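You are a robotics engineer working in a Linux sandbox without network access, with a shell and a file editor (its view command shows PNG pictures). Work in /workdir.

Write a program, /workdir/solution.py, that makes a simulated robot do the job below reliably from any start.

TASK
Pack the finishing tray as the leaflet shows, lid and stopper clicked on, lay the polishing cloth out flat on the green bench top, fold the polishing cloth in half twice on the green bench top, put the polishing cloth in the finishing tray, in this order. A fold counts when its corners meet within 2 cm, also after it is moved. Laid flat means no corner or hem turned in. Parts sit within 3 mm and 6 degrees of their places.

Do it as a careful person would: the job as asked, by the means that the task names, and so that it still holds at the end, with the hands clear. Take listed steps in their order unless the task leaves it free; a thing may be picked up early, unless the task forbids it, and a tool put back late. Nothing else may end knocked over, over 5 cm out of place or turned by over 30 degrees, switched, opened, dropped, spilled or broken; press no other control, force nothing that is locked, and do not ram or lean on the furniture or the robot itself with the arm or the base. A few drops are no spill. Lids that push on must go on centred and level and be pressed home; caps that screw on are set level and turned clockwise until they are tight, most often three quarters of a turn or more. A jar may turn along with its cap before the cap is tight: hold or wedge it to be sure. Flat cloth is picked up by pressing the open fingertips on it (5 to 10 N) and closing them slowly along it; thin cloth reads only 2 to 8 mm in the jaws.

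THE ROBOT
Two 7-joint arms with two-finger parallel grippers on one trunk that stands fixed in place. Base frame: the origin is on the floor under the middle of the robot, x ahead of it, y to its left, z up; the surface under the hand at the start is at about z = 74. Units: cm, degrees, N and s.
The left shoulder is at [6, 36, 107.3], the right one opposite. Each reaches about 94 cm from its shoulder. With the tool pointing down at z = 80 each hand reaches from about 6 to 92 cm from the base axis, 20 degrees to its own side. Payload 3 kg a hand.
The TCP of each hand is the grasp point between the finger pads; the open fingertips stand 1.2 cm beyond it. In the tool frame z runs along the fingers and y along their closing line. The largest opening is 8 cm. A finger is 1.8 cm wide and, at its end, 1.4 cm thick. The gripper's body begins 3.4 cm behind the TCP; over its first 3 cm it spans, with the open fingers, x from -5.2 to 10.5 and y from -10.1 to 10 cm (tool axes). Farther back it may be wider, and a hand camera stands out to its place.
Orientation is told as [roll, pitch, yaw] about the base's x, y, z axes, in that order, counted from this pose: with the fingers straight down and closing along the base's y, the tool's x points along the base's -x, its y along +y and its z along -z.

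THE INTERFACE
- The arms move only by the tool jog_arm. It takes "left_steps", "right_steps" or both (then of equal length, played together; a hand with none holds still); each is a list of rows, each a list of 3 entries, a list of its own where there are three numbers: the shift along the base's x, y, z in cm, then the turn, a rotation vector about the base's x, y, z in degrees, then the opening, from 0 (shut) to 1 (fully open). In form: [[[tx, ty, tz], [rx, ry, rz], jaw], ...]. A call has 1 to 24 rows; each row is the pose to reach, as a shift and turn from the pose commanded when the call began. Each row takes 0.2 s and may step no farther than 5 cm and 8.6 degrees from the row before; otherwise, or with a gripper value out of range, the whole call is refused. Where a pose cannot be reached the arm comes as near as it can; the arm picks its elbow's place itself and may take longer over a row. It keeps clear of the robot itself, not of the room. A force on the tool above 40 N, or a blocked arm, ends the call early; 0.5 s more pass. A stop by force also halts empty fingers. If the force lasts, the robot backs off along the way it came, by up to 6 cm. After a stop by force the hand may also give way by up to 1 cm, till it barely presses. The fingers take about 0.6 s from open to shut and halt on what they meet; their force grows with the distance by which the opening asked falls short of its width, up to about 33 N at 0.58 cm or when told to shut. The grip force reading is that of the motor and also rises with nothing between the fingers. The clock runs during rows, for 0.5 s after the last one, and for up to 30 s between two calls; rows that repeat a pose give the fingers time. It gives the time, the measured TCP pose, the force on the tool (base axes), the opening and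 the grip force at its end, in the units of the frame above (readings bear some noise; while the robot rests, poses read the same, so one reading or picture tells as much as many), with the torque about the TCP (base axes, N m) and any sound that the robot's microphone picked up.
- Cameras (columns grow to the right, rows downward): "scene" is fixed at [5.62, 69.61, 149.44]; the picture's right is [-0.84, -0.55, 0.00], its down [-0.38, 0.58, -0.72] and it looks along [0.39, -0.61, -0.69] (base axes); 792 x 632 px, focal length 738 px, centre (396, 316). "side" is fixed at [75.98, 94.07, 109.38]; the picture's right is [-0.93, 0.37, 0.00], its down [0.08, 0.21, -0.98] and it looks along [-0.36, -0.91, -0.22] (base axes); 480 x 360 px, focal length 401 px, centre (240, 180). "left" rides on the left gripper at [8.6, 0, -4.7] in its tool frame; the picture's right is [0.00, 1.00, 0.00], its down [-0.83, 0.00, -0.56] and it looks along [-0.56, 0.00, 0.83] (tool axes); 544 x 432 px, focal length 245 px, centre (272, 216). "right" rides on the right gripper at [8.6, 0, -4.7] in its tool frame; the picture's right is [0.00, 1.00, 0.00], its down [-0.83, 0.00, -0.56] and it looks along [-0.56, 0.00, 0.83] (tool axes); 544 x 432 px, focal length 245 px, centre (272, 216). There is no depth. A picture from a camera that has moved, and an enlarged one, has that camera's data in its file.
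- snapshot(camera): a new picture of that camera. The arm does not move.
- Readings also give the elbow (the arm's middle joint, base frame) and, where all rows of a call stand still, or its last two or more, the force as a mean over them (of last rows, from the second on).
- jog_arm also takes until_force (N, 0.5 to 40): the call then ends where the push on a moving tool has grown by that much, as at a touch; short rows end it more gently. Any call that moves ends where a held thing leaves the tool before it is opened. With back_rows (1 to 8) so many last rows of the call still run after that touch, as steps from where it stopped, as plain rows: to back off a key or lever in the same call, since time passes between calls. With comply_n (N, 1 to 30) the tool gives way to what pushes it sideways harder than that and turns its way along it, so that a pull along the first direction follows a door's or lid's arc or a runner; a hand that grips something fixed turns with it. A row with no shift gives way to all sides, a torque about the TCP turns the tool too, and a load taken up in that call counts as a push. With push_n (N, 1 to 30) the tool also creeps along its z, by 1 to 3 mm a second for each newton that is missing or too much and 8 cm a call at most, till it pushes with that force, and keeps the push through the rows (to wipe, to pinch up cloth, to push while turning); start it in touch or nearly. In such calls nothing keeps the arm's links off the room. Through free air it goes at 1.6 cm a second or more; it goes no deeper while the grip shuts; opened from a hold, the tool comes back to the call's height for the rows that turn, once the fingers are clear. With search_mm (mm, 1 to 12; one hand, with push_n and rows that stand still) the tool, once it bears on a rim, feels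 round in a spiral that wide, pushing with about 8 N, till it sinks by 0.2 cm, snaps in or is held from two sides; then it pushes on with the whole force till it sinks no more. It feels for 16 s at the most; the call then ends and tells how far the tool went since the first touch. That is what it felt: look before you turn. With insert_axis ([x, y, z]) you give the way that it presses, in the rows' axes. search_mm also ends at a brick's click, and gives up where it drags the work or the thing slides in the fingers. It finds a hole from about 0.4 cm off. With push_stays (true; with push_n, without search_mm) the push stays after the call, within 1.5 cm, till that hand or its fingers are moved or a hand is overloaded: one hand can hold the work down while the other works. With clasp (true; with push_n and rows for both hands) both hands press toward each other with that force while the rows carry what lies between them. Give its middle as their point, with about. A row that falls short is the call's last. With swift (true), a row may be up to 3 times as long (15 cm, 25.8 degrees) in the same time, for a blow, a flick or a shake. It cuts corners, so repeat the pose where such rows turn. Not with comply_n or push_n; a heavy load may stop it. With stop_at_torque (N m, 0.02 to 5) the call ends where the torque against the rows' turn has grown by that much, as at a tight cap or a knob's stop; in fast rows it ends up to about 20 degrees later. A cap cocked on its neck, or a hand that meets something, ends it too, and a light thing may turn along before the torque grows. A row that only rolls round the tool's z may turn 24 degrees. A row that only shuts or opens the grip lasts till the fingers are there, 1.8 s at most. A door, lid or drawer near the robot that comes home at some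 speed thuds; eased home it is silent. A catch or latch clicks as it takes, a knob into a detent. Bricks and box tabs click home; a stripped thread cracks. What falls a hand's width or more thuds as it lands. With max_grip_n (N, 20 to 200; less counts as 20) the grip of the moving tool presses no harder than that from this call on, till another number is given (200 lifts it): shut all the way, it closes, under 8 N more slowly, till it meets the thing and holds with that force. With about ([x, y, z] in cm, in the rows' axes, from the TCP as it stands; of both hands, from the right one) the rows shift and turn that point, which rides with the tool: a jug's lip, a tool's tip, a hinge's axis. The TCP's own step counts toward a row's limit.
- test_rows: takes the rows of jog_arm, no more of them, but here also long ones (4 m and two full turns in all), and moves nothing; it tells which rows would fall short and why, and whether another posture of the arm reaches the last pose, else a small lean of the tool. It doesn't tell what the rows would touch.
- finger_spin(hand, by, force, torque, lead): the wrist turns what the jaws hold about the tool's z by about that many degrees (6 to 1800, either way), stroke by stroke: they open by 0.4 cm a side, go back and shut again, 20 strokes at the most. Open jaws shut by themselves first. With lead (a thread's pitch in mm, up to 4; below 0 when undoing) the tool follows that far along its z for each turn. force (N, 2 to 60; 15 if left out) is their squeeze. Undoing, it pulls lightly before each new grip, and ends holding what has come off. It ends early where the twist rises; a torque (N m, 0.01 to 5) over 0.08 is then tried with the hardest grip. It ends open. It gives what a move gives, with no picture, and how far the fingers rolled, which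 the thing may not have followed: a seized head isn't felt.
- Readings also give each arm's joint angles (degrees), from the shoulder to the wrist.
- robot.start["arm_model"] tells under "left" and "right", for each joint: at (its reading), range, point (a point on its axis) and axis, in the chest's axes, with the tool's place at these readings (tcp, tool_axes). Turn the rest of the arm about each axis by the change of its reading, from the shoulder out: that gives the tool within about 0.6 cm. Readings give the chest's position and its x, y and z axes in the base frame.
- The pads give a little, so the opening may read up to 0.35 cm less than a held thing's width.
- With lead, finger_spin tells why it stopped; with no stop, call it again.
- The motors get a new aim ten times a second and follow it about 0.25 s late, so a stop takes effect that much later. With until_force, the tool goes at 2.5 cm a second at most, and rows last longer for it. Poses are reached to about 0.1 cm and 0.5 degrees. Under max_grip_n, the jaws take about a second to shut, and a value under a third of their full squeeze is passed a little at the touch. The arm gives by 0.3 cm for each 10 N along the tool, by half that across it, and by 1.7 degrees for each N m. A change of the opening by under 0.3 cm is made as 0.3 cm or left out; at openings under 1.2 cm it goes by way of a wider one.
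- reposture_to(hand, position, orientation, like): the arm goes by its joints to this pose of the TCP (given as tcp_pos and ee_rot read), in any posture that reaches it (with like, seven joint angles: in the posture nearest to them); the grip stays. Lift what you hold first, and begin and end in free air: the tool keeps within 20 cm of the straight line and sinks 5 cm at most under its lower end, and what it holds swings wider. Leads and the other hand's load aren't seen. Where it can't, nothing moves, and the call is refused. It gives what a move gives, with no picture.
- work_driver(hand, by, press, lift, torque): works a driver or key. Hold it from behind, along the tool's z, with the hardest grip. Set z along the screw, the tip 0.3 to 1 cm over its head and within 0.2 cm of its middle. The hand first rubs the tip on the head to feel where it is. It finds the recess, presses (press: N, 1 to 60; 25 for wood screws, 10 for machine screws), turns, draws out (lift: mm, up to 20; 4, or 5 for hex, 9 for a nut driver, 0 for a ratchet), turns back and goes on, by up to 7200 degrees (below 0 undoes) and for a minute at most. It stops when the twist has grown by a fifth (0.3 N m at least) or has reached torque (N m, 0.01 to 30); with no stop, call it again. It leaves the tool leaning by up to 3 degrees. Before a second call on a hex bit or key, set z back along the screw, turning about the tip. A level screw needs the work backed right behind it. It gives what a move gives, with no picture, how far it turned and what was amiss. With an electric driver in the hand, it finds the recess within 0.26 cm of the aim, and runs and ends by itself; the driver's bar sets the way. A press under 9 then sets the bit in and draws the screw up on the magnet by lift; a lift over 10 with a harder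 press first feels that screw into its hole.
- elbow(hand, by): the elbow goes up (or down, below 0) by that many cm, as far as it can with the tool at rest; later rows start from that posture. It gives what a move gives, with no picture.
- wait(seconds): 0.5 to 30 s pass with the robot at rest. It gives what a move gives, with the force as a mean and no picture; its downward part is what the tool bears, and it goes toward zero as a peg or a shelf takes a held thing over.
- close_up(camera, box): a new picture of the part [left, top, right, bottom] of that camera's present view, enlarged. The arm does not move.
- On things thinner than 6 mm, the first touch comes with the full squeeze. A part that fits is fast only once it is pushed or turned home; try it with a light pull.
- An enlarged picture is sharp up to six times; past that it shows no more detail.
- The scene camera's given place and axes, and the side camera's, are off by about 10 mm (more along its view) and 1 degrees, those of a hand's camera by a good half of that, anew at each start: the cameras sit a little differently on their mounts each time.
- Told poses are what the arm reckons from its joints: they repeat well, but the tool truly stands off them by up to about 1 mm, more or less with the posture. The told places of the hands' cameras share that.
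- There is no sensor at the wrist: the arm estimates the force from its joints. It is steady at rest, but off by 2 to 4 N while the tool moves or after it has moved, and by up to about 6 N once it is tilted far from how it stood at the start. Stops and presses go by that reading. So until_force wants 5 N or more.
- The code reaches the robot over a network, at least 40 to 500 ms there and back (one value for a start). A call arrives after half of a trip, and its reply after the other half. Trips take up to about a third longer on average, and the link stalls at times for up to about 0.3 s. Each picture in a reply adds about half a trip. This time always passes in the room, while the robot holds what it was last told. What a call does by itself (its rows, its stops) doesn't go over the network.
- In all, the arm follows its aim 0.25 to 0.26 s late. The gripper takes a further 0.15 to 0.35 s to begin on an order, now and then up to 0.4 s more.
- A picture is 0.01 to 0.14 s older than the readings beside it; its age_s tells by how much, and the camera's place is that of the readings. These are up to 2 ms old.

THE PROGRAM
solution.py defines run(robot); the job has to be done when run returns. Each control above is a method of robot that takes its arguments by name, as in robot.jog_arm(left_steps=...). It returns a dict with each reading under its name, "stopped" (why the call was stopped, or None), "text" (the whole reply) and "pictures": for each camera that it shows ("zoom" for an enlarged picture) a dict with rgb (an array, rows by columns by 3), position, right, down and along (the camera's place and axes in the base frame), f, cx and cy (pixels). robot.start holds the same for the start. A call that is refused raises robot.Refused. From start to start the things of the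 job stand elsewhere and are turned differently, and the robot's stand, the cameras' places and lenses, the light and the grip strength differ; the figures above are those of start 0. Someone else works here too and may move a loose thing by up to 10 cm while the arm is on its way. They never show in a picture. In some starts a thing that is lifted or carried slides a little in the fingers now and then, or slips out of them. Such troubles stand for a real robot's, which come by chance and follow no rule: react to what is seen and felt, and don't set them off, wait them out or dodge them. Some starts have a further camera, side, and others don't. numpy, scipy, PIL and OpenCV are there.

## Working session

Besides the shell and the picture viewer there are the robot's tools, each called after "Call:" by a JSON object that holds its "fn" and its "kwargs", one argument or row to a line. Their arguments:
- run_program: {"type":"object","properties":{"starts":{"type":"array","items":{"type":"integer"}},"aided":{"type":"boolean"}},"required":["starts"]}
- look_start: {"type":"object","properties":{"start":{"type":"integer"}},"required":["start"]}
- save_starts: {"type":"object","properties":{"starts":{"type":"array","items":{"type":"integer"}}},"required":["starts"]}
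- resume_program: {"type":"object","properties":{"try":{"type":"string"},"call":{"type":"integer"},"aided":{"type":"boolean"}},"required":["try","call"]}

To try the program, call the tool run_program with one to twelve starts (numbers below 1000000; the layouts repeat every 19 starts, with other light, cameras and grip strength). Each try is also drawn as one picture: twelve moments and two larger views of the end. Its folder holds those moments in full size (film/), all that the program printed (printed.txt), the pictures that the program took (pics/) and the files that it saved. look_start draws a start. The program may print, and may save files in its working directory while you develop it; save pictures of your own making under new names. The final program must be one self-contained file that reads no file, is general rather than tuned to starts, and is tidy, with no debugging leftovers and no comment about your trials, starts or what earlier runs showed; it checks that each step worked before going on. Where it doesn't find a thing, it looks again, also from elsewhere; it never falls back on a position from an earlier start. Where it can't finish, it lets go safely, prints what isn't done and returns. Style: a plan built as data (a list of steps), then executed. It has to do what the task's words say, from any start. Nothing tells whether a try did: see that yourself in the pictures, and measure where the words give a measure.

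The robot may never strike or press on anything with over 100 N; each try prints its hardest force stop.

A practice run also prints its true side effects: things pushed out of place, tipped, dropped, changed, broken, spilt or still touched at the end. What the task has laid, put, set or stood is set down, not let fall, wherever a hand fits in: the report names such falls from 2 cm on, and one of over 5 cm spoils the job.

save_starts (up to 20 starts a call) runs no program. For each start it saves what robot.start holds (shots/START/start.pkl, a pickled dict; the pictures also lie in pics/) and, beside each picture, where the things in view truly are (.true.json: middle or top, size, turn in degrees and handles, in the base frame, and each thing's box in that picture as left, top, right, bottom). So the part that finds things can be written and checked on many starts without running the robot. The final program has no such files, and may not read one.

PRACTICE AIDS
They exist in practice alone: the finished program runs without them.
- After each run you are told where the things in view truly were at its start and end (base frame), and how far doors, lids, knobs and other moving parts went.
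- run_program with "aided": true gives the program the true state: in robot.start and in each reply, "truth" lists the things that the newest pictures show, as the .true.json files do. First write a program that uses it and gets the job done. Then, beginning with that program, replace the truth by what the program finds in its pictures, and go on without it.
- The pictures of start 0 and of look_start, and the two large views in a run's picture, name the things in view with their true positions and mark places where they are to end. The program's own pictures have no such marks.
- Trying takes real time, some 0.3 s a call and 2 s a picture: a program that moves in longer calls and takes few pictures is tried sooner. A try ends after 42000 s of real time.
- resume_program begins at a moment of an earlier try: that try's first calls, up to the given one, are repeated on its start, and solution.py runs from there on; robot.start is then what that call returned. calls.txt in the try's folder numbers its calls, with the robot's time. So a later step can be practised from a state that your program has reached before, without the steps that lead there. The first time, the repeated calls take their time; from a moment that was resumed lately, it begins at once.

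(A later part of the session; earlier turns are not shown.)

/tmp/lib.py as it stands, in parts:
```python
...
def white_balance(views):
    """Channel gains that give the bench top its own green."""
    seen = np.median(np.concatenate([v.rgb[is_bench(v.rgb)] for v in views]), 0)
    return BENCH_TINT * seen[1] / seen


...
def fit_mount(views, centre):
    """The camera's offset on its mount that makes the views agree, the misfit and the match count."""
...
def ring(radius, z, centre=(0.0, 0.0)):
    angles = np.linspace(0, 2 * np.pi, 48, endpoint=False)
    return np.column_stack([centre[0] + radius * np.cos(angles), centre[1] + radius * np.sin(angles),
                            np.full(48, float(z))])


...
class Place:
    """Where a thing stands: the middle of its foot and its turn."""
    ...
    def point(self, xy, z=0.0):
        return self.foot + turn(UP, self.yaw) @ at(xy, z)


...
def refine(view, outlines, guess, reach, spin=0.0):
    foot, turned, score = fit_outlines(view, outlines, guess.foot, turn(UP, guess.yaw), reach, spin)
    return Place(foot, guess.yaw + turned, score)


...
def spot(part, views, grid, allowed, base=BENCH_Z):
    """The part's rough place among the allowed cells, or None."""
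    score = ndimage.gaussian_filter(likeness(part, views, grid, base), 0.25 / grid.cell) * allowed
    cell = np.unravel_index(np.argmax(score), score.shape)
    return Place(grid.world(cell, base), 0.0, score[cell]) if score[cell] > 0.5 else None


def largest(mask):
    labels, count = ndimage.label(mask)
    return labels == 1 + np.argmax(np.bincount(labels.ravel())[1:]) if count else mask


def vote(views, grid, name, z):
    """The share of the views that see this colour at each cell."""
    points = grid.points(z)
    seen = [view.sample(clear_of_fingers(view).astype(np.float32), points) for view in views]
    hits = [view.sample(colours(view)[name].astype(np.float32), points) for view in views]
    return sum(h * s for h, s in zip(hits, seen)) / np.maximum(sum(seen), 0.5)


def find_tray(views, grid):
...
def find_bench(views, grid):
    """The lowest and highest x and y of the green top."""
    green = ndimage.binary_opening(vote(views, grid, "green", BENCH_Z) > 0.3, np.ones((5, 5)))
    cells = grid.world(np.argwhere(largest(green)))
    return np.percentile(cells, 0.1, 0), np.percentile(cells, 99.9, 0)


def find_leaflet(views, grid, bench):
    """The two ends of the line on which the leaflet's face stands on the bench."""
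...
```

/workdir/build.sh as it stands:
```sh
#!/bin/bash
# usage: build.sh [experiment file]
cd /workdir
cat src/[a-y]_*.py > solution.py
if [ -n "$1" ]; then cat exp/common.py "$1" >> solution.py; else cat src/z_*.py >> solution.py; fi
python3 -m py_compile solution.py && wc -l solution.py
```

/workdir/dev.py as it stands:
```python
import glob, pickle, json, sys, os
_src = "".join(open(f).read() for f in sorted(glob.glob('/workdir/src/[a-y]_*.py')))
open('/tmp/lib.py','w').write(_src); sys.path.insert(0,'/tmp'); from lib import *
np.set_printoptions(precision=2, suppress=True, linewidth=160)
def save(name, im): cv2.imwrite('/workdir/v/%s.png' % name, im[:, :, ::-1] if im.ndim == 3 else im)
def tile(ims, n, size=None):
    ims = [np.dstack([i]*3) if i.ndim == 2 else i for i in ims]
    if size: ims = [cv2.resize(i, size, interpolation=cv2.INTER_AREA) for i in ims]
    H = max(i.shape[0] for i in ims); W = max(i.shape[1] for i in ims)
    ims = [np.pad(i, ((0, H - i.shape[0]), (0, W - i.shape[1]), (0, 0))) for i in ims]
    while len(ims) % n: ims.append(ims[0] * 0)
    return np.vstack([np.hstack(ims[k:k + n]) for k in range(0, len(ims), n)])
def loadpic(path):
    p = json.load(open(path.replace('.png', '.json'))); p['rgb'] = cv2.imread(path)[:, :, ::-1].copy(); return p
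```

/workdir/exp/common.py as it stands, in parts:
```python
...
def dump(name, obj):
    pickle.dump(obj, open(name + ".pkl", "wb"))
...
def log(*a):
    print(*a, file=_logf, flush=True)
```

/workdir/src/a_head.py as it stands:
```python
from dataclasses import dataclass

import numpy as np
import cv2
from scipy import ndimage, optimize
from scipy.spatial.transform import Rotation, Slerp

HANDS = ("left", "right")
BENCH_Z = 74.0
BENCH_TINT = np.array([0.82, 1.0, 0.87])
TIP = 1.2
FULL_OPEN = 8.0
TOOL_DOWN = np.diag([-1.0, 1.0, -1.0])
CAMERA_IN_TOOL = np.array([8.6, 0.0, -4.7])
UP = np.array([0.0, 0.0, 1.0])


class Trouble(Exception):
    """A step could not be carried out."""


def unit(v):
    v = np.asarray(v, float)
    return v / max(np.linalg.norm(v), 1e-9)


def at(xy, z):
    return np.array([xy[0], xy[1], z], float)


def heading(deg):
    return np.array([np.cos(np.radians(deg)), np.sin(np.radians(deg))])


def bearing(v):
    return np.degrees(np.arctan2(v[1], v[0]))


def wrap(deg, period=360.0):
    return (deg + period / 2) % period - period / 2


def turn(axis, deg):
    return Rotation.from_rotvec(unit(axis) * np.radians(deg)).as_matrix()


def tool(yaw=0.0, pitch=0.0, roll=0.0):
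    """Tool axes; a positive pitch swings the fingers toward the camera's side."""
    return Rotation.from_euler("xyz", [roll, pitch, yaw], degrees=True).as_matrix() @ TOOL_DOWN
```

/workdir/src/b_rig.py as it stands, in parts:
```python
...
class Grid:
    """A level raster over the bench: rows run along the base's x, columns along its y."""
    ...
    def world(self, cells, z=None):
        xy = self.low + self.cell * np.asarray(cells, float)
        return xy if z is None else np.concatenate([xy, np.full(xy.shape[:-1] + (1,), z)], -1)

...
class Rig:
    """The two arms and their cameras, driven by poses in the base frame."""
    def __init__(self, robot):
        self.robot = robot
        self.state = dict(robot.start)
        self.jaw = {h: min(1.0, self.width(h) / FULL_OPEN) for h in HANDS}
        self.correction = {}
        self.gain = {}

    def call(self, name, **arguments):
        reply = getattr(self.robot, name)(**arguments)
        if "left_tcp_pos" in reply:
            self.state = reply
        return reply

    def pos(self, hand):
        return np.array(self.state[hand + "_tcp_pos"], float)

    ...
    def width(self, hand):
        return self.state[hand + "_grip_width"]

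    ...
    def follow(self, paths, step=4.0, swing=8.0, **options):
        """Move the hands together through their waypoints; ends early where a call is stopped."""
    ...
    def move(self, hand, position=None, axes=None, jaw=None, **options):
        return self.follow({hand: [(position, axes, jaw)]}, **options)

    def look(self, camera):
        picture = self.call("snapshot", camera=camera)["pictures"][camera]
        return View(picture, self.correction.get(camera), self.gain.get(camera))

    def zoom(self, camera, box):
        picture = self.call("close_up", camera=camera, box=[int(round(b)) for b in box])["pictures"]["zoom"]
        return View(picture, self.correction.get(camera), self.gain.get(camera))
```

```bash
cd /workdir; cat > src/e_bench.py <<'EOF'


# ---------------------------------------------------------------- the workplace

SIDE = {"left": 1.0, "right": -1.0}
OTHER = {"left": "right", "right": "left"}
SHOULDER = {"left": np.array([6.0, 36.0, 107.3]), "right": np.array([6.0, -36.0, 107.3])}
LEAFLET_RISE = np.array([13.4, 0.0, 26.5])
HEAP_HEIGHT = 7.5


def stretch(hand, position, axes):
    """How far the wrist would stand from the shoulder."""
    arm = position - 20.7 * axes[:, 2] - SHOULDER[hand]
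    along = arm @ axes[:, 2]
    return np.hypot(np.linalg.norm(arm - along * axes[:, 2]) - 8.8, along)


def yaw_of(hand, axes):
    """The tool's yaw, counted the way round that this hand's last joint can take."""
    return wrap(bearing(axes[:, 1]) - 90 + 50 * SIDE[hand]) - 50 * SIDE[hand]


def twist(hand, position, axes):
    """The last joint's turn from the arm's plane; positive toward its nearer stop."""
    return SIDE[hand] * (yaw_of(hand, axes) - bearing(position - SHOULDER[hand]))


def reachable(hand, position, axes):
    return 25.0 < stretch(hand, position, axes) < 69.0 and -185 < twist(hand, position, axes) < 108


def clearance(points, position, axes, opening):
    """The gap between the hand, with its fingers this far apart, and the points."""
    local = (points - position) @ axes
    local[:, 1] = np.abs(local[:, 1])
    half = opening / 2
    boxes = (((-1.0, half, -1.0), (1.0, half + 1.5, TIP)), ((-1.1, half, -3.4), (1.1, half + 2.7, -1.0)),
             ((-3.6, 0, -11.0), (3.6, 10.3, -3.4)), ((-5.4, 0, -10.0), (10.8, 3.0, -3.4)),
             ((-6.5, 0, -28.0), (6.5, 6.5, -9.0)))
    return min(np.linalg.norm(np.maximum(0, np.maximum(low - local, local - high)), axis=1).min()
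               for low, high in map(np.array, boxes))


def body_points(part, place):
    """Points on the part's surface, to keep clear of."""
    if part.round:
        layers = [ring(1.2 if part is BOTTLE and z > 6.5 else part.radius, z)[::2]
                  for z in np.arange(part.height, 0, -0.7)]
    else:
        layers = [[[x, y, z] for x in np.linspace(-2, 2, 5) for y in np.linspace(-2.8, 2.8, 7)]
                  for z in np.arange(part.height, 0, -0.9)]
    return place.foot + np.concatenate(layers) @ turn(UP, place.yaw).T


def eye_pose(point, yaw, pitch):
    """The tool pose that puts the hand's camera at this point."""
    axes = tool(yaw, pitch)
    return np.asarray(point, float) - axes @ CAMERA_IN_TOOL, axes


class Workplace:
    """What is known of the bench and the things on it, and moves that keep clear of them."""

    def __init__(self, rig):
        self.rig = rig
        self.grid = Grid((10, -80), (105, 68), 0.25)
        self.bench = self.leaflet = self.tray = None
        self.places = {}
        self.heap = np.zeros((0, 3))

    def fixtures(self):
        """Points on the leaflet, the wall behind the bench and the tray's rim."""
        across = np.linspace(at(self.leaflet[0], BENCH_Z), at(self.leaflet[1], BENCH_Z), 30)
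        leaflet = across + np.linspace(0, 1, 22)[:, None, None] * LEAFLET_RISE
        wall = [[self.bench[1][0], y, z] for y in np.arange(-60, 70, 3.0) for z in np.arange(75, 135, 3.0)]
        rim = [self.tray.point((x, y), TRAY_HEIGHT) for x in np.linspace(-15, 15, 31)
               for y in np.linspace(-11.5, 11.5, 24) if x > 6.9 or x < -14 or abs(y) > 10.6]
        return np.vstack([leaflet.reshape(-1, 3), wall, rim])

    def obstacles(self, but=()):
        parts = [body_points(p, self.places[p.name]) for p in PARTS if p.name in self.places and p not in but]
        return np.vstack([self.fixtures(), self.heap, *parts])

    def open_bench(self, xy, margin=0.0):
        """Whether these points are on the green top, off the tray and not under the leaflet."""
        xy = np.asarray(xy, float)[..., :2]
        inside = np.all((xy > self.bench[0] + margin) & (xy < self.bench[1] - margin), -1)
        local = (xy - self.tray.foot[:2]) @ turn(UP, self.tray.yaw)[:2, :2]
        on_tray = np.all(np.abs(local) < np.array(TRAY_SIZE) / 2 + margin, -1)
        face = np.interp(xy[..., 1], self.leaflet[:, 1], self.leaflet[:, 0])
        behind = ((xy[..., 0] > face - margin) & (xy[..., 1] > self.leaflet[0, 1] - margin)
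                  & (xy[..., 1] < self.leaflet[1, 1] + margin))
        return inside & ~on_tray & ~behind

    def travel(self, hand, position, axes, jaw=None, height=None, **options):
        """Go up, across and down, at a height that clears the leaflet."""
        rig = self.rig
        start, first = rig.pos(hand), rig.axes(hand)
        ends = yaw_of(hand, first), yaw_of(hand, axes)
        midway = turn(UP, (ends[1] - ends[0]) / 2) @ first
        height = max(start[2], position[2]) if height is None else height
        fixtures = self.fixtures()
        poses = [(start + share * (position - start), turn(UP, share * (ends[1] - ends[0])) @ first)
                 for share in np.linspace(0.1, 0.9, 9)]
        while height < 112 and min(clearance(fixtures, at(p, height), a, FULL_OPEN) for p, a in poses) < 1.0:
            height += 2.0
        path = [(at(start, height), None, None)] if abs(height - start[2]) > 0.3 else []
        if abs(ends[1] - ends[0]) > 120:
            path.append((at((start + position) / 2, height), midway, jaw))
        path.append((at(position, height), axes, jaw))
        if abs(height - position[2]) > 0.01:
            path.append((position, axes, jaw))
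        rig.follow({hand: path}, **options)
        if np.linalg.norm(rig.pos(hand) - position) > 1.5:
            self.recover(hand, position, axes)

    def recover(self, hand, position, axes):
        """Reach a pose in free air by way of the joints after the straight way fell short."""
        rig = self.rig
        rig.move(hand, at(rig.pos(hand), max(rig.pos(hand)[2], 100.0)))
        above = at(position, max(position[2], 100.0))
        orientation = Rotation.from_matrix(axes @ TOOL_DOWN).as_euler("xyz", degrees=True)
        try:
            rig.call("reposture_to", hand=hand, position=above.tolist(), orientation=orientation.tolist())
        except rig.robot.Refused as refusal:
            raise Trouble(f"the {hand} hand cannot reach {np.round(position)}") from refusal
        rig.move(hand, position, axes)
        if np.linalg.norm(rig.pos(hand) - position) > 1.5:
            raise Trouble(f"the {hand} hand cannot reach {np.round(position)}")

    def park(self, hand):
        """Put the hand up and out of the other one's way."""
        rest = np.array([44.0, 48.0 * SIDE[hand], 116.0])
        if np.linalg.norm(self.rig.pos(hand) - rest) > 2:
            self.travel(hand, rest, tool(), height=max(self.rig.pos(hand)[2], 102.0))

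    def overview(self):
        """Pictures of the whole bench from both hands."""
        rig, views = self.rig, []
        rig.follow({h: [(at(rig.pos(h), max(rig.pos(h)[2], 104.0)), None, None)] for h in HANDS})
        for x, pitch in ((52.0, -5.0), (46.0, 28.0)):
            rig.follow({h: [(np.array([x, 27.0 * SIDE[h], 112.0]), tool(0, pitch), 1.0)] for h in HANDS})
            views += [rig.look(h) for h in HANDS]
        return views

    def map_fixtures(self, views):
        self.bench = find_bench(views, self.grid)
        self.leaflet = find_leaflet(views, self.grid, self.bench)
        self.tray = find_tray(views, self.grid)
        if self.leaflet is None or self.tray is None:
            raise Trouble("the tray or the leaflet is not in sight")

    def map_things(self, views, parts):
        """Note where these parts and the cloth lie on the open bench."""
        allowed = self.open_bench(self.grid.points(BENCH_Z), 0.5)
        yellow = (vote(views, self.grid, "yellow", BENCH_Z + 2) > 0.4) & allowed
        cloth = largest(ndimage.binary_opening(yellow, np.ones((5, 5))))
        cells = self.grid.world(np.argwhere(cloth[::4, ::4]) * 4, BENCH_Z)
        depth = ndimage.distance_transform_edt(cloth)[::4, ::4][cloth[::4, ::4]] * self.grid.cell
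        tops = np.minimum(3.5 + 1.5 * depth, HEAP_HEIGHT)
        self.heap = np.vstack([cells + np.outer(tops * share, UP) for share in (0.3, 0.65, 1.0)])
        allowed &= ~ndimage.binary_erosion(cloth, iterations=8)
        for part in parts:
            place = spot(part, views, self.grid, allowed)
            if place is None:
                self.places.pop(part.name, None)
            else:
                self.places[part.name] = place

    def calibrate(self):
        """Find each hand camera's true seat from views of the bench's speckle."""
        rig = self.rig
        x = float(np.clip(self.leaflet[:, 0].min() - 20, 40, 50))
        low = self.tray.foot[1] + 16
        centres = {"left": np.array([x, low + 44]), "right": np.array([x, low])}
        views = {h: [] for h in HANDS}
        for shift, z, yaw, pitch in (((2, 0), 104, 0, 25), ((2, -8), 87, 0, 0), ((2, 8), 87, 0, 0),
                                     ((0, 6), 89, -75, 10), ((2, 0), 88, 0, 30), ((0, -6), 89, 75, 10)):
            rig.follow({h: [(at(centres[h] + shift, z), tool(yaw, pitch), 1.0)] for h in HANDS})
            for h in HANDS:
                views[h].append(rig.look(h))
        rig.follow({h: [(at(centres[h], 100), tool(), 1.0)] for h in HANDS})
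        for h in HANDS:
            correction, misfit, _ = fit_mount(views[h], centres[h])
            if misfit > 0.1 or np.abs(correction).max() > 3.0:
                raise Trouble(f"the {h} camera's views of the bench do not agree")
            rig.correction[h] = correction

    def survey(self):
        rig = self.rig
        rig.gain = {}
        views = self.overview()
        rig.gain = {h: white_balance(views[k::2]) for k, h in enumerate(HANDS)}
        for view, hand in zip(views, HANDS * 2):
            view.rgb = np.clip(view.rgb * rig.gain[hand], 0, 255).astype(np.uint8)
        self.map_fixtures(views)
        self.calibrate()
        views = self.overview()
        self.map_fixtures(views)
        self.map_things(views, PARTS)
EOF
cat > src/f_pack.py <<'EOF'


# ---------------------------------------------------------------- packing the tray

HOVER = 9.0
STAND_OFF = 4.0


class Packer:
    """Moves the kit's parts from the bench into the tray."""

    def __init__(self, site):
        self.site, self.rig = site, site.rig
        self.packed = []
        self.held = None

    def loose(self):
        return [part for part in PARTS if part not in self.packed]

    def close_look(self, hand, point, radius):
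        """An enlarged picture of what lies round this point."""
        axes = self.rig.axes(hand)
        local = (point - self.rig.pos(hand)) @ axes - CAMERA_IN_TOOL
        lens = self.rig.robot_lens[hand]
        depth = local @ CAMERA_AXES[:, 2]
        middle = lens["centre"] + lens["f"] * (local @ CAMERA_AXES[:, :2]) / depth
        half = np.minimum(lens["f"] * radius / depth * np.array([1.26, 1.0]), lens["centre"])
        middle = np.clip(middle, half, 2 * lens["centre"] - half)
        return self.rig.zoom(hand, [*(middle - half), *(middle + half)])

    def hover_pose(self, top, axes):
        """A pose from which the camera sees this point well, clear of the fingers and what they hold."""
        return at(top[:2] - STAND_OFF * unit(axes[:2, 0]), max(top[2] + HOVER, 85.5)), axes

    def grasps(self, hand, part, place, obstacles):
        """Possible grasps as (cost, position, axes), best first."""
        ahead = bearing(place.foot - SHOULDER[hand])
        yaws = ahead + np.arange(-170, 171, 10) if part.round else place.yaw + np.array([0, 180])
        found = []
        for pitch in (0, 15, -15, 30, -30) if hand == "left" else (0,):
            for yaw in yaws:
                axes = tool(yaw, pitch)
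                position = place.foot + UP * (part.grip_height + np.sin(np.radians(abs(pitch))))
                hover = self.hover_pose(place.foot + UP * part.height, axes)
                if not (reachable(hand, position, axes) and reachable(hand, *hover)):
                    continue
                gap = min(clearance(obstacles, position, axes, part.grip_width + 2.0),
                          clearance(obstacles, *hover, FULL_OPEN))
                if gap > 0.2:
                    cost = abs(wrap(yaw - 0.7 * ahead)) / 60 + abs(pitch) / 10 + 3 * max(0, 2.0 - gap)
                    found.append((cost, position, axes))
        return sorted(found, key=lambda grasp: grasp[0])

    def measure(self, hand, part, guess):
        """The part's exact place from the hand's present pose, or None if it is not near the guess."""
        view = self.close_look(hand, guess.foot + UP * part.height / 2, part.radius + 4.5)
        grid = Grid(guess.foot[:2] - 8, guess.foot[:2] + 8, 0.15)
        near = np.linalg.norm(grid.points(0)[..., :2] - guess.foot[:2], axis=-1) < 2.5
        rough = spot(part, [view], grid, near, guess.foot[2])
        if rough is None:
            return None
        place = refine(view, part.outlines, rough, 0.9, 0.0 if part.round else 90.0)
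        return place if place.score > 0.16 else None

    def find(self, part):
        """Look over the whole bench again."""
        self.site.map_things(self.site.overview(), self.loose())
        if part.name not in self.site.places:
            raise Trouble(f"the {part.name} is not in sight")

    def choose_hand(self, part):
        place, obstacles = self.site.places[part.name], self.site.obstacles([part])
        right, left = (self.grasps(h, part, place, obstacles) for h in ("right", "left"))
        if right and (not left or right[0][0] < left[0][0] + 3):
            return "right"
        if left:
            return "left"
        raise Trouble(f"no hand fits round the {part.name}")

    def pick(self, hand, part):
        """Take the part from where it was last seen; False if it was not there or was missed."""
        rig, site = self.rig, self.site
        site.park(OTHER[hand])
        opening = min(1.0, (part.grip_width + 2.0) / FULL_OPEN)
        for _ in range(3):
            guess = site.places[part.name]
            options = self.grasps(hand, part, guess, site.obstacles([part]))
            if not options:
                return False
            axes = options[0][2]
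            site.travel(hand, *self.hover_pose(guess.foot + UP * part.height, axes), jaw=opening)
            place = self.measure(hand, part, guess)
            if place is None:
                return False
            site.places[part.name] = place
            if part.round or abs(wrap(place.yaw - guess.yaw, 180)) < 10:
                break
        if not part.round:
            axes = turn(UP, wrap(place.yaw - yaw_of(hand, axes), 180)) @ axes
        position = place.foot + UP * (part.grip_height + np.linalg.norm(axes[:2, 2]))
        above = place.foot + UP * (part.height + TIP + 1.5)
        rig.follow({hand: [(at(position, rig.pos(hand)[2]), axes, None), (above, None, None)]}, step=3.0)
        if self.measure_drift(hand, part, place):
            rig.move(hand, above + UP * HOVER)
            return False
        if rig.move(hand, position, axes, step=0.5, until_force=9.0)["stopped"]:
            rig.move(hand, above + UP * HOVER)
            return False
        rig.follow({hand: [(None, None, (part.grip_width + 0.3) / FULL_OPEN), (None, None, 0.0)]})
        if abs(rig.width(hand) - part.grip_width + 0.1) > 0.45:
            rig.move(hand, jaw=opening)
            rig.move(hand, above + UP * HOVER)
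            return False
        axes = rig.axes(hand)
        offset = (place.foot - rig.pos(hand)) @ axes
        offset[1] = 0.0
        self.held = (offset, axes.T @ turn(UP, yaw_of(hand, axes)))
        del site.places[part.name]
        return True

    def measure_drift(self, hand, part, place):
        """Whether the part has left its place since it was measured."""
        view = self.close_look(hand, place.foot + UP * part.height / 2, part.radius + 3.0)
        again = refine(view, part.outlines, place, 0.7)
        return again.score < 0.13 or np.linalg.norm(again.foot - place.foot) > 0.45

    def tool_pose(self, foot, yaw):
        """The tool pose that stands the held part here."""
        axes = turn(UP, yaw) @ self.held[1].T
        return foot - axes @ self.held[0], axes

    def carry(self, hand, part, position, axes):
        """Carry the held part there, no higher than the things on the way need."""
        rig, site = self.rig, self.site
        start, points = rig.pos(hand), site.obstacles()
        way = position[:2] - start[:2]
        share = np.clip((points[:, :2] - start[:2]) @ way / max(way @ way, 1e-6), 0, 1)
        aside = np.linalg.norm(points[:, :2] - start[:2] - share[:, None] * way, axis=1)
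        low = points[:, 2] < BENCH_Z + 11
        hang = -(rig.axes(hand) @ self.held[0])[2]
        height = max(points[low & (aside < part.radius + 4.0), 2].max(initial=BENCH_Z + 1) + 1.5 + hang,
                     points[low & (aside < 12.5), 2].max(initial=BENCH_Z) - 1.5)
        site.travel(hand, position, axes, height=height, step=3.0)
        if abs(rig.width(hand) - part.grip_width + 0.1) > 0.6:
            raise Trouble(f"the {part.name} left the fingers")

    def touch_down(self, hand, position, axes, force=6.0):
        """Lower the hand gently to this pose or to the first touch; how far above the pose it ended."""
        self.rig.move(hand, position - UP * 0.3, axes, step=0.3, until_force=force)
        return self.rig.pos(hand)[2] - position[2]

    def let_go(self, hand, part, rise=HOVER):
        rig = self.rig
        rig.move(hand, jaw=(part.grip_width + 1.4) / FULL_OPEN)
        rig.move(hand, rig.pos(hand) + UP * rise, step=2.0)
        self.held = None

    def relay(self, part):
        """With the left hand, set the held part down on a free spot within the right hand's reach."""
        site = self.site
        points = site.obstacles()
        wish = np.array([min(site.leaflet[:, 0].min() - 17, 48.0), max(site.tray.foot[1] + 30, -4.0)])
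        spots = [wish + (dx, dy) for dx in np.arange(-10, 11, 2.0) for dy in np.arange(-10, 21, 2.0)]
        spots = [xy for xy in spots if site.open_bench(xy, 6.0)]
        room = np.array([np.linalg.norm(points[:, :2] - xy, axis=1).min() for xy in spots])
        xy = spots[np.argmin(np.linalg.norm(spots - wish, axis=1) + 6 * np.maximum(0, 12.5 - room))]
        yaw = -20.0 if part.round or twist("left", self.rig.pos("left"), self.rig.axes("left")) > -110 else -160.0
        position, axes = self.tool_pose(at(xy, BENCH_Z), yaw)
        self.carry("left", part, position + UP * 1.5, axes)
        self.touch_down("left", position, axes)
        self.let_go("left", part)
        site.places[part.name] = Place(at(xy, BENCH_Z), yaw)

    def fetch(self, part):
        """Get the part into the right hand."""
        for _ in range(7):
            if part.name not in self.site.places:
                self.find(part)
            hand = self.choose_hand(part)
            if not self.pick(hand, part):
                self.find(part)
            elif hand == "left":
                self.relay(part)
            else:
                return
        raise Trouble(f"the {part.name} could not be picked up")

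    def measure_tray(self):
        tray = refine(self.rig.look("right"), TRAY_OUTLINES[1:], self.site.tray, 0.8, 1.0)
        if tray.score < 0.12:
            raise Trouble("the tray is not where it was")
        self.site.tray = tray

    def seat(self, part):
        """Stand the part in its pocket."""
        rig, site = self.rig, self.site
        self.fetch(part)
        yaw = site.tray.yaw + (0.0 if part.round else 90.0)
        rim = site.tray.point(POCKETS[part.name], TRAY_HEIGHT)
        self.carry("right", part, *self.hover_pose(rim, self.tool_pose(rim, yaw)[1]))
        self.measure_tray()
        self.close_look("right", rig.pos("right"), 5.0)
        yaw = site.tray.yaw + (0.0 if part.round else 90.0)
        foot = site.tray.point(POCKETS[part.name], TRAY_FLOOR)
        position, axes = self.tool_pose(foot, yaw)
        self.line_up(position + UP * (TRAY_HEIGHT - TRAY_FLOOR + 0.6), axes)
        if self.touch_down("right", position, axes) > 0.6:
            self.feel_in(12.0)
        short = rig.pos("right")[2] - position[2]
        self.let_go("right", part)
        site.places[part.name] = Place(foot, yaw)
        self.packed.append(part)
        print(part.name, "short", round(short, 2))

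    def line_up(self, position, axes):
        rig = self.rig
        rig.follow({"right": [(at(position, rig.pos("right")[2]), axes, None), (position, None, None)]}, step=2.0)
        for _ in range(2):
            if np.linalg.norm((rig.pos("right") - position)[:2]) > 0.04:
                rig.move("right", position, axes)

    def feel_in(self, force):
        still = [[[0, 0, 0], [0, 0, 0], self.rig.jaw["right"]]] * 4
        return self.rig.call("jog_arm", right_steps=still, push_n=force, search_mm=5, insert_axis=[0, 0, -1])

    def cap(self, part, base, rise):
        """Click the part on to the base that stands in the tray; its foot ends this far up the base."""
        rig, site = self.rig, self.site
        self.fetch(part)
        guess = site.places[base.name]
        top = guess.foot + UP * base.height
        self.carry("right", part, *self.hover_pose(top, self.tool_pose(top, site.tray.yaw)[1]))
        place = refine(self.close_look("right", top, base.radius + 2.5), base.outlines, guess, 0.5)
        self.close_look("right", rig.pos("right"), 5.0)
        print(base.name, place, guess)
        foot = place.foot + UP * rise
        position, axes = self.tool_pose(foot, site.tray.yaw)
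        self.line_up(position + UP * (base.height - rise + 0.6), axes)
        self.touch_down("right", position, axes)
        self.feel_in(28.0)
        print(part.name, "short", round(rig.pos("right")[2] - position[2], 2))
        self.let_go("right", part, 4.0)
        site.places[part.name] = Place(foot)
        self.packed.append(part)
EOF
python3 - <<'EOF'
s=open('/workdir/src/b_rig.py').read()
s=s.replace('''        self.correction = {}
''','''        pictures = robot.start["pictures"] or {h: robot.snapshot(camera=h)["pictures"][h] for h in HANDS}
        self.robot_lens = {h: {"f": pictures[h]["f"], "centre": np.array([pictures[h]["cx"], pictures[h]["cy"]])}
                           for h in HANDS}
        self.correction = {}
''')
open('/workdir/src/b_rig.py','w').write(s)
s=open('/workdir/src/a_head.py').read()
s=s.replace('''UP = np''','''CAMERA_AXES = np.array([[0.0, -0.827, -0.562], [1.0, 0.0, 0.0], [0.0, -0.562, 0.827]])
UP = np''')
open('/workdir/src/a_head.py','w').write(s)
EOF
cat > exp/e2.py <<'EOF'
def run(robot):
    global print
    import builtins
    rig = Rig(robot); rig.last_truth = robot.start.get("truth", [])
    site = Workplace(rig); site.survey()
    log(rig.correction, site.bench, site.leaflet, site.tray, site.places)
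    pk = Packer(site)
    pk.seat(TIN); pk.cap(LID, TIN, 3.0); pk.seat(BOTTLE); pk.cap(STOPPER, BOTTLE, 7.1); pk.seat(BLOCK)
    views = site.overview()
    dump("site", dict(corr=rig.correction, gain=rig.gain, bench=site.bench, leaflet=site.leaflet, tray=(site.tray.foot, site.tray.yaw), n=rig.n))
    print("calls", rig.n)
EOF
./build.sh exp/e2.py
```

```text
989 solution.py
```

Call:
{"fn": "run_program", "kwargs": {
  "starts": [16,2],
  "aided": true
}}

```text
start 16: the program ran to its end; ended at 284 s after 134 calls; force stops 0; side effects: none; picture: runs/005_start16/film.png
truly, at the start (base frame, cm): wax tin middle [41.6, 20.6, 76.0], turned 119.0 degrees; teak oil bottle middle [51.8, 2.2, 78.1], turned -103.0 degrees; cork rubbing block middle [45.7, -1.2, 75.8], turned -177.0 degrees; wax tin lid middle [29.9, 21.5, 74.6], turned -63.0 degrees; bottle stopper middle [39.3, 5.8, 75.2], turned -41.0 degrees; polishing cloth middle [68.3, 22.1, 76.0], its own corners [[62.3, 25.0, 74.1], [61.0, 17.2, 76.3], [74.5, 25.9, 74.1], [72.0, 32.5, 74.1]], 24% lying open; green bench top top [58.5, -10.0, 74.0], turned -90.0 degrees; finishing tray top [43.5, -43.0, 74.6], turned -90.0 degrees; leaflet middle [75.5, -19.2, 87.3], turned -94.0 degrees; finishing tray middle [47.0, -43.0, 75.4], turned -90.0 degrees
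truly, at the end (base frame, cm): wax tin middle [58.4, -36.4, 77.2], turned 79.0 degrees; teak oil bottle middle [58.2, -44.3, 79.3], turned -134.0 degrees; cork rubbing block middle [58.2, -51.8, 77.0], turned -91.0 degrees; wax tin lid middle [58.4, -36.4, 79.0], turned -111.0 degrees; bottle stopper middle [64.9, -79.0, 75.2], turned 165.0 degrees; polishing cloth middle [68.3, 22.1, 76.0], its own corners [[62.3, 25.0, 74.1], [61.0, 17.2, 76.3], [74.5, 25.9, 74.1], [72.0, 32.5, 74.1]], 24% lying open; green bench top top [58.5, -10.0, 74.0], turned -90.0 degrees; finishing tray top [43.6, -43.8, 74.6], turned -91.0 degrees; finishing tray middle [47.1, -43.8, 75.4], turned -91.0 degrees; leaflet middle [75.5, -19.2, 87.3], turned -94.0 degrees
wax tin short 0.55
wax tin Place(foot=array([ 57.89340182, -35.87340893,  74.6       ]), yaw=np.float64(0.07575226171888574), score=np.float64(0.3150205551085105)) Place(foot=array([ 58.05666712, -35.46524566,  74.6       ]), yaw=np.float64(0.07575226171888574), score=0.0)
wax tin lid short 0.46
teak oil bottle short 0.62
teak oil bottle Place(foot=array([ 57.85130705, -44.11034693,  74.6       ]), yaw=np.float64(-0.28501480147423164), score=np.float64(0.30652615378338427)) Place(foot=array([ 57.77404757, -43.72696501,  74.6       ]), yaw=np.float64(-0.28501480147423164), score=0.0)
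bottle stopper short 1.78
cork rubbing block short 0.54
calls 134

start 2: the program crashed; ended at 79 s after 44 calls; force stops 0; side effects: none; picture: runs/005_start2/film.png
truly, at the start (base frame, cm): wax tin middle [40.1, 36.7, 76.0], turned -25.0 degrees; teak oil bottle middle [66.0, 49.0, 78.1], turned 96.0 degrees; cork rubbing block middle [61.5, 20.6, 75.8], turned 120.0 degrees; wax tin lid middle [49.4, 39.3, 74.6], turned -59.0 degrees; bottle stopper middle [46.2, 15.9, 75.2], turned -52.0 degrees; polishing cloth middle [70.7, 36.4, 75.8], its own corners [[63.7, 42.3, 74.1], [58.7, 35.1, 75.8], [78.6, 32.0, 74.0], [72.4, 45.9, 74.1]], 24% lying open; green bench top top [63.5, 5.0, 74.0], turned -90.0 degrees; finishing tray top [48.5, -28.0, 74.6], turned -90.0 degrees; leaflet middle [82.1, 0.1, 87.3], turned -89.0 degrees; finishing tray middle [52.0, -28.0, 75.4], turned -90.0 degrees
truly, at the end (base frame, cm): wax tin middle [42.4, 25.6, 76.0], turned -37.0 degrees; teak oil bottle middle [66.0, 49.0, 78.1], turned 96.0 degrees; cork rubbing block middle [61.5, 20.6, 75.8], turned 120.0 degrees; wax tin lid middle [49.4, 39.3, 74.6], turned -59.0 degrees; bottle stopper middle [46.2, 15.9, 75.2], turned -52.0 degrees; polishing cloth middle [70.7, 36.4, 75.8], its own corners [[63.7, 42.3, 74.1], [58.7, 35.1, 75.8], [78.6, 32.0, 74.0], [72.4, 45.9, 74.1]], 24% lying open; green bench top top [63.5, 5.0, 74.0], turned -90.0 degrees; finishing tray top [48.5, -28.0, 74.6], turned -90.0 degrees; finishing tray middle [52.0, -28.0, 75.4], turned -90.0 degrees; leaflet middle [82.1, 0.1, 87.3], turned -89.0 degrees; single groove rail middle [47.0, -60.5, 75.1], turned 0.0 degrees; single groove rail middle [40.0, -60.5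, 75.1], turned 0.0 degrees; double groove rail middle [54.0, -60.5, 75.1], turned 0.0 degrees
Traceback (most recent call last):
  File "solution.py", line 986, in run
    pk.seat(TIN); pk.cap(LID, TIN, 3.0); pk.seat(BOTTLE); pk.cap(STOPPER, BOTTLE, 7.1); pk.seat(BLOCK)
    ~~~~~~~^^^^^
  File "solution.py", line 900, in seat
    self.fetch(part)
    ~~~~~~~~~~^^^^^^
  File "solution.py", line 886, in fetch
    self.relay(part)
    ~~~~~~~~~~^^^^^^
  File "solution.py", line 872, in relay
    self.carry("left", part, position + UP * 1.5, axes)
    ~~~~~~~~~~^^^^^^^^^^^^^^^^^^^^^^^^^^^^^^^^^^^^^^^^^
  File "solution.py", line 848, in carry
    raise Trouble(f"the {part.name} left the fingers")
<run_path>.Trouble: the wax tin left the fingers
```

```bash
cd /workdir; tail -n +12 runs/005_start16/log.txt | sed 's/jog_arm //' | cut -c1-330 | grep -v "^   #[0-9]* t=[0-9.]* ([0-9.]*s) l" | head -75; tail -5 runs/005_start2/log.txt | cut -c1-400; ls runs/005_start16/pics/*zoom.png | xargs -n1 basename | tr '\n' ' '
```

```text
{'left': array([ 0.39070092,  0.12473484,  0.92708414, -0.01429513,  0.5352559 ,
        0.62083792]), 'right': array([-0.10176324,  0.25658844, -0.67863204, -0.3648969 ,  0.70301743,
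        0.19298748])} (array([ 27.25, -45.  ]), array([89.5 , 39.75])) [[ 64.64883083 -40.25      ]
 [ 67.26295732   2.25      ]] Place(foot=array([ 47.01337221, -42.99828197,  74.        ]), yaw=np.float64(0.07575226171888574), score=np.float64(0.43925017799504895)) {'wax tin': Place(foot=array([41.75, 20.75, 74.  ]), yaw=0.0, score=np.float64(0.9535660957008623)), 'wax tin lid': Place(foot=array([29.75, 21.5 , 74.  ]), yaw=0
   #35 t=65.5 (3.1s) r [44.86, 23.27, 87.0] [0.1, 0.2, 37.9] w7.30 F[-1.4, -0.6, 1.0]  
   #37 t=67.5 (1.2s) r [41.61, 20.49, 80.68] [0.1, 0.0, 37.9] w7.30 F[-0.4, 0.2, 0.5]  
   #39 t=69.5 (1.1s) r [41.57, 20.49, 77.91] [0.0, 0.0, 37.9] w7.30 F[0.2, 0.0, 0.7]  
   #40 t=71.6 (1.8s) r [41.56, 20.49, 77.91] [0.0, 0.0, 37.9] w5.06 F[0.3, -0.2, 0.5]  
   #41 t=75.0 (4.2s) r [50.84, -4.72, 87.65] [-0.4, -0.1, 20.7] w5.06 F[-1.0, -0.5, -0.6]  
   #42 t=78.0 (4.0s) r [62.11, -35.35, 85.87] [-0.1, -0.3, -0.1] w5.06 F[0.6, 0.3, -0.3]  
   #45 t=80.6 (2.4s) r [58.06, -35.45, 81.19] [-0.2, 0.3, -0.1] w5.06 F[0.5, 0.3, -0.5]  
   #46 t=83.2 (3.2s) r [58.06, -35.51, 79.12] [0.2, 0.1, 0.4] w5.06 F[-1.6, -0.2, 1.0] stopped in row 10 (right hand): the force on the tool changed by as much as was asked; the commanded pose now lies on the row's line, as far along as the tool got {'stopped in row 10 (right hand)': "the force on the tool changed by as much as 
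   #47 t=100.4 (30.0s) r [57.72, -35.97, 79.06] [0.2, -0.6, 0.3] w5.06 F[3.3, -3.6, 6.4]  {'the right tool went since the first touch': [-0.33, -0.48, -0.05]}
   #48 t=102.5 (2.1s) r [57.72, -35.97, 79.05] [0.3, -0.6, 0.2] w6.56 F[0.3, -1.4, -0.3]  
   #49 t=104.1 (0.9s) r [57.5, -35.83, 87.69] [0.1, -0.1, 0.2] w6.56 F[-1.1, -0.3, -0.7]  
   #50 t=108.6 (2.6s) r [32.47, 24.43, 85.54] [0.1, 0.0, 47.9] w7.76 F[-1.4, -1.4, -0.5]  
   #52 t=110.4 (1.2s) r [29.91, 21.44, 77.97] [0.1, 0.1, 47.3] w7.76 F[-0.3, -0.8, 1.3]  
   #54 t=112.5 (1.2s) r [29.89, 21.39, 75.46] [0.1, 0.1, 47.3] w7.76 F[-0.7, -0.2, 0.2]  
   #55 t=114.2 (1.7s) r [29.89, 21.43, 75.47] [-0.2, 0.0, 47.7] w5.66 F[-0.2, -0.7, 0.7]  
   #56 t=117.6 (4.7s) r [44.47, -4.47, 84.57] [-0.1, 0.0, 25.8] w5.66 F[0.3, -0.5, -1.0]  
   #57 t=121.1 (4.4s) r [62.11, -35.55, 87.61] [-0.2, -0.2, -0.1] w5.66 F[-0.8, -0.5, -1.3]  
   #60 t=123.5 (2.6s) r [57.83, -35.79, 80.64] [0.1, 0.1, -0.1] w5.66 F[0.2, 0.6, 1.0]  
   #61 t=124.3 (1.1s) r [57.9, -35.95, 80.67] [-0.5, 0.0, 0.3] w5.66 F[-0.1, 0.1, 0.7]  
   #62 t=125.2 (1.1s) r [57.96, -35.82, 80.69] [-0.4, 0.1, 0.3] w5.66 F[0.5, -0.1, 1.7]  
   #63 t=126.5 (1.7s) r [57.95, -35.87, 80.53] [0.0, -0.1, -0.3] w5.66 F[0.7, -0.4, 0.1] stopped in row 4 (right hand): the force on the tool changed by as much as was asked; the commanded pose now lies on the row's line, as far along as the tool got {'stopped in row 4 (right hand)': "the force on the tool changed by as much as 
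   #64 t=130.7 (6.0s) r [57.88, -35.87, 79.53] [0.3, 0.0, 1.2] w5.66 F[-1.9, -0.1, 3.4] stopped in row 4 (right hand): it sank and bears again, or is held from two sides; the commanded pose is now the measured one {'the right tool went since the first touch': [-0.07, 0.01, -0.95], 'heard': 'snap', 'stopped in row 4 (right hand)'
   #65 t=131.9 (1.2s) r [57.89, -35.88, 79.43] [0.3, 0.0, 1.2] w7.17 F[-0.4, -1.9, 0.1]  
   #66 t=133.0 (0.8s) r [57.87, -35.88, 83.49] [0.3, 0.0, 1.2] w7.17 F[0.8, 0.3, -0.2]  
   #67 t=136.5 (1.9s) r [54.97, 4.56, 91.15] [0.2, 0.0, 30.2] w5.87 F[-0.1, -0.1, 0.0]  
   #69 t=138.4 (1.0s) r [51.69, 2.16, 84.98] [-0.2, 0.1, 30.2] w5.87 F[-0.1, 0.2, 1.0]  
   #71 t=141.6 (1.8s) r [51.72, 2.21, 79.36] [0.1, -0.2, 30.2] w5.87 F[0.2, 0.5, 0.5]  
   #72 t=143.1 (1.5s) r [51.72, 2.22, 79.36] [0.1, -0.2, 30.2] w3.41 F[0.7, 0.7, 0.4]  
   #73 t=147.7 (6.2s) r [62.11, -43.3, 85.83] [0.0, -0.1, -0.1] w3.41 F[0.1, 0.7, -1.0]  
   #76 t=150.2 (2.2s) r [57.82, -43.69, 82.75] [0.0, -0.2, -0.1] w3.41 F[-0.7, -1.7, 0.6]  
   #77 t=151.0 (1.2s) r [57.76, -43.8, 82.72] [0.0, -0.1, -0.1] w3.41 F[-0.6, -0.8, -0.5]  
   #78 t=151.8 (1.0s) r [57.8, -43.77, 82.8] [0.3, -0.3, -0.5] w3.41 F[0.8, -1.2, -0.4]  
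   #79 t=154.5 (3.3s) r [57.86, -43.7, 80.56] [0.3, -0.3, -0.5] w3.41 F[-1.3, -0.4, 0.6] stopped in row 10 (right hand): the force on the tool changed by as much as was asked; the commanded pose now lies on the row's line, as far along as the tool got {'stopped in row 10 (right hand)': "the force on the tool changed by as much a
   #80 t=171.7 (27.7s) r [57.6, -44.24, 80.58] [0.1, -0.8, -0.5] w3.41 F[5.6, -2.6, 5.6]  {'the right tool went since the first touch': [-0.29, -0.54, 0.0]}
   #81 t=173.8 (2.5s) r [57.59, -44.24, 80.57] [0.1, -0.8, -0.4] w5.10 F[0.5, -0.5, -1.1]  
   #82 t=175.4 (1.0s) r [57.22, -44.14, 89.15] [0.4, -0.3, -0.4] w5.10 F[-1.3, -0.4, -1.5]  
   #83 t=180.0 (2.9s) r [43.27, 6.48, 85.6] [-0.1, 0.0, 11.6] w4.51 F[-0.7, 0.5, -1.2]  
   #85 t=181.8 (1.3s) r [39.33, 5.71, 79.06] [-0.1, 0.0, 11.6] w4.51 F[0.4, -0.8, 0.5]  
   #87 t=183.2 (0.8s) r [39.21, 5.67, 88.03] [-0.1, 0.0, 11.6] w4.51 F[0.4, 0.5, -0.4]  
   #96 t=197.6 (2.9s) r [44.27, -2.48, 85.48] [0.0, -0.2, 3.8] w4.40 F[0.4, 1.3, 1.1]  
   #98 t=199.5 (1.2s) r [39.76, -2.31, 79.14] [-0.1, 0.0, 4.2] w4.40 F[-1.2, -2.0, -0.2]  
   #100 t=201.5 (1.2s) r [39.77, -2.25, 76.31] [-0.1, -0.1, 4.3] w4.40 F[-0.4, 0.2, -0.7]  
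   #101 t=203.0 (1.2s) r [39.8, -2.29, 76.3] [0.0, -0.1, 4.3] w2.29 F[-0.5, 0.4, -1.2]  
   #102 t=206.6 (3.5s) r [49.37, -20.36, 86.59] [0.0, -0.1, 2.3] w2.29 F[0.2, -0.9, -1.0]  
   #103 t=209.4 (3.0s) r [61.78, -43.71, 91.75] [0.2, -0.1, -0.4] w2.29 F[0.7, -0.9, -1.2]  
   #106 t=211.8 (1.9s) r [57.84, -44.12, 85.73] [0.0, 0.3, -0.3] w2.29 F[-1.2, -0.4, 1.1]  
   #107 t=213.0 (1.4s) r [57.84, -44.08, 85.68] [-0.1, 0.0, -0.3] w2.29 F[0.1, -1.1, -0.4] stopped in row 3 (right hand): the force on the tool changed by as much as was asked; the commanded pose now lies on the row's line, as far along as the tool got {'stopped in row 3 (right hand)': "the force on the tool changed by as much a
   #108 t=230.2 (23.0s) r [58.41, -43.83, 85.78] [-0.3, -0.2, -0.3] w2.29 F[-1.2, -0.2, 10.1]  {'the right tool went since the first touch': [0.46, 0.26, 0.08]}
   #109 t=231.9 (1.9s) r [58.4, -43.82, 85.73] [-0.3, -0.2, -0.3] w3.79 F[1.4, 0.7, 0.9]  
   #110 t=233.0 (0.9s) r [58.33, -43.78, 89.36] [-0.2, -0.1, -0.3] w3.79 F[-0.8, 1.0, -0.3]  
   #111 t=236.8 (2.6s) r [49.75, -1.6, 86.62] [0.2, -0.1, 0.1] w7.58 F[-1.1, 0.1, 1.0]  
   #113 t=238.8 (1.1s) r [45.61, -1.3, 80.28] [-0.2, 0.2, 2.9] w7.58 F[1.0, -0.8, 0.8]  
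   #115 t=240.9 (1.2s) r [45.65, -1.31, 77.77] [0.2, -0.1, 2.9] w7.58 F[0.8, -0.1, -0.4]  
   #116 t=242.7 (1.5s) r [45.65, -1.3, 77.78] [0.2, -0.1, 2.9] w5.50 F[0.9, -0.1, -0.3]  
   #117 t=246.3 (3.8s) r [51.01, -21.26, 89.36] [0.1, 0.3, 40.7] w5.50 F[-1.4, 0.1, -0.6]  
   #118 t=249.2 (3.4s) r [57.82, -47.06, 85.8] [0.2, -0.2, 89.6] w5.50 F[-0.8, 0.1, 0.5]  
   #121 t=252.0 (2.0s) r [57.64, -51.36, 81.11] [0.3, -0.3, 89.1] w5.50 F[0.5, -0.8, -0.7]  
   #122 t=252.8 (0.8s) r [57.7, -51.52, 81.22] [0.1, 0.2, 88.8] w5.50 F[1.3, -0.7, -0.1]  
   #123 t=253.6 (0.9s) r [57.64, -51.35, 81.21] [0.1, 0.2, 88.7] w5.50 F[2.1, 0.6, -1.0]  
   #124 t=256.1 (2.7s) r [57.68, -51.46, 78.99] [0.4, -0.3, 89.2] w5.50 F[-0.6, 0.5, 0.9] stopped in row 9 (right hand): the force on the tool changed by as much as was asked; the commanded pose now lies on the row's line, as far along as the tool got {'stopped in row 9 (right hand)': "the force on the tool changed by as much as
   #125 t=273.4 (26.2s) r [58.2, -51.76, 78.92] [0.2, -0.2, 89.1] w5.50 F[1.8, 5.8, 6.2]  {'the right tool went since the first touch': [0.5, -0.31, -0.05]}
   #126 t=275.0 (1.8s) r [58.19, -51.77, 78.93] [0.3, -0.2, 89.1] w7.01 F[-1.7, 1.2, -0.4]  
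   #127 t=276.6 (1.0s) r [57.95, -51.95, 87.57] [0.3, -0.2, 89.1] w7.01 F[-0.3, -1.0, -0.1]  
   #40 jog_arm t=71.8 (1.6s) l [40.14, 36.63, 77.95] [0.0, -0.1, 0.9] w5.11 F[0.2, -0.4, 1.1]  
   #41 jog_arm t=74.2 (2.3s) l [44.39, 17.63, 81.83] [0.1, 0.0, -10.2] w2.44 F[0.1, 0.1, 0.0] stopped in row 9 (left hand): the held thing left the tool; the commanded pose is now the measured one {'stopped in row 9 (left hand)': 'the held thing left the tool; the commanded pose is now the measured one'}
   #42 jog_arm t=75.8 (1.2s) l [44.33, 17.64, 100.03] [0.0, -0.1, -10.1] w0.00 F[0.9, -1.3, -2.2]  
   #43 reposture_to t=77.2 (0.9s) l [48.06, 1.96, 100.01] [0.3, 0.0, -19.8] w0.00 F[-0.7, -1.0, -1.2]  
   #44 jog_arm t=79.0 (1.2s) l [48.02, 1.89, 79.45] [-0.4, -0.4, -20.2] w0.00 F[2.5, -0.5, 0.2]  
042_zoom.png 045_zoom.png 052_zoom.png 062_zoom.png 064_zoom.png 070_zoom.png 071_zoom.png 082_zoom.png 084_zoom.png 090_zoom.png 101_zoom.png 104_zoom.png 116_zoom.png 118_zoom.png 124_zoom.png 125_zoom.png 133_zoom.png 135_zoom.png 142_zoom.png 
```

```bash
cd /workdir; python3 -c "
from dev import *
fs=sorted(glob.glob('runs/005_start16/pics/*zoom.png'))
for f in fs: print(f[-12:],json.load(open(f.replace('png','json')))['f'],end='; ')
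save('a',tile([loadpic(f)['rgb'] for f in fs],5,(340,270)))
"
```

```text
042_zoom.png 473.7; 045_zoom.png 484.0; 052_zoom.png 376.0; 062_zoom.png 451.2; 064_zoom.png 419.5; 070_zoom.png 587.2; 071_zoom.png 376.0; 082_zoom.png 586.4; 084_zoom.png 640.6; 090_zoom.png 376.0; 101_zoom.png 568.8; 104_zoom.png 610.6; 116_zoom.png 564.0; 118_zoom.png 616.2; 124_zoom.png 689.7; 125_zoom.png 376.0; 133_zoom.png 421.1; 135_zoom.png 419.5; 142_zoom.png 376.0; 
```

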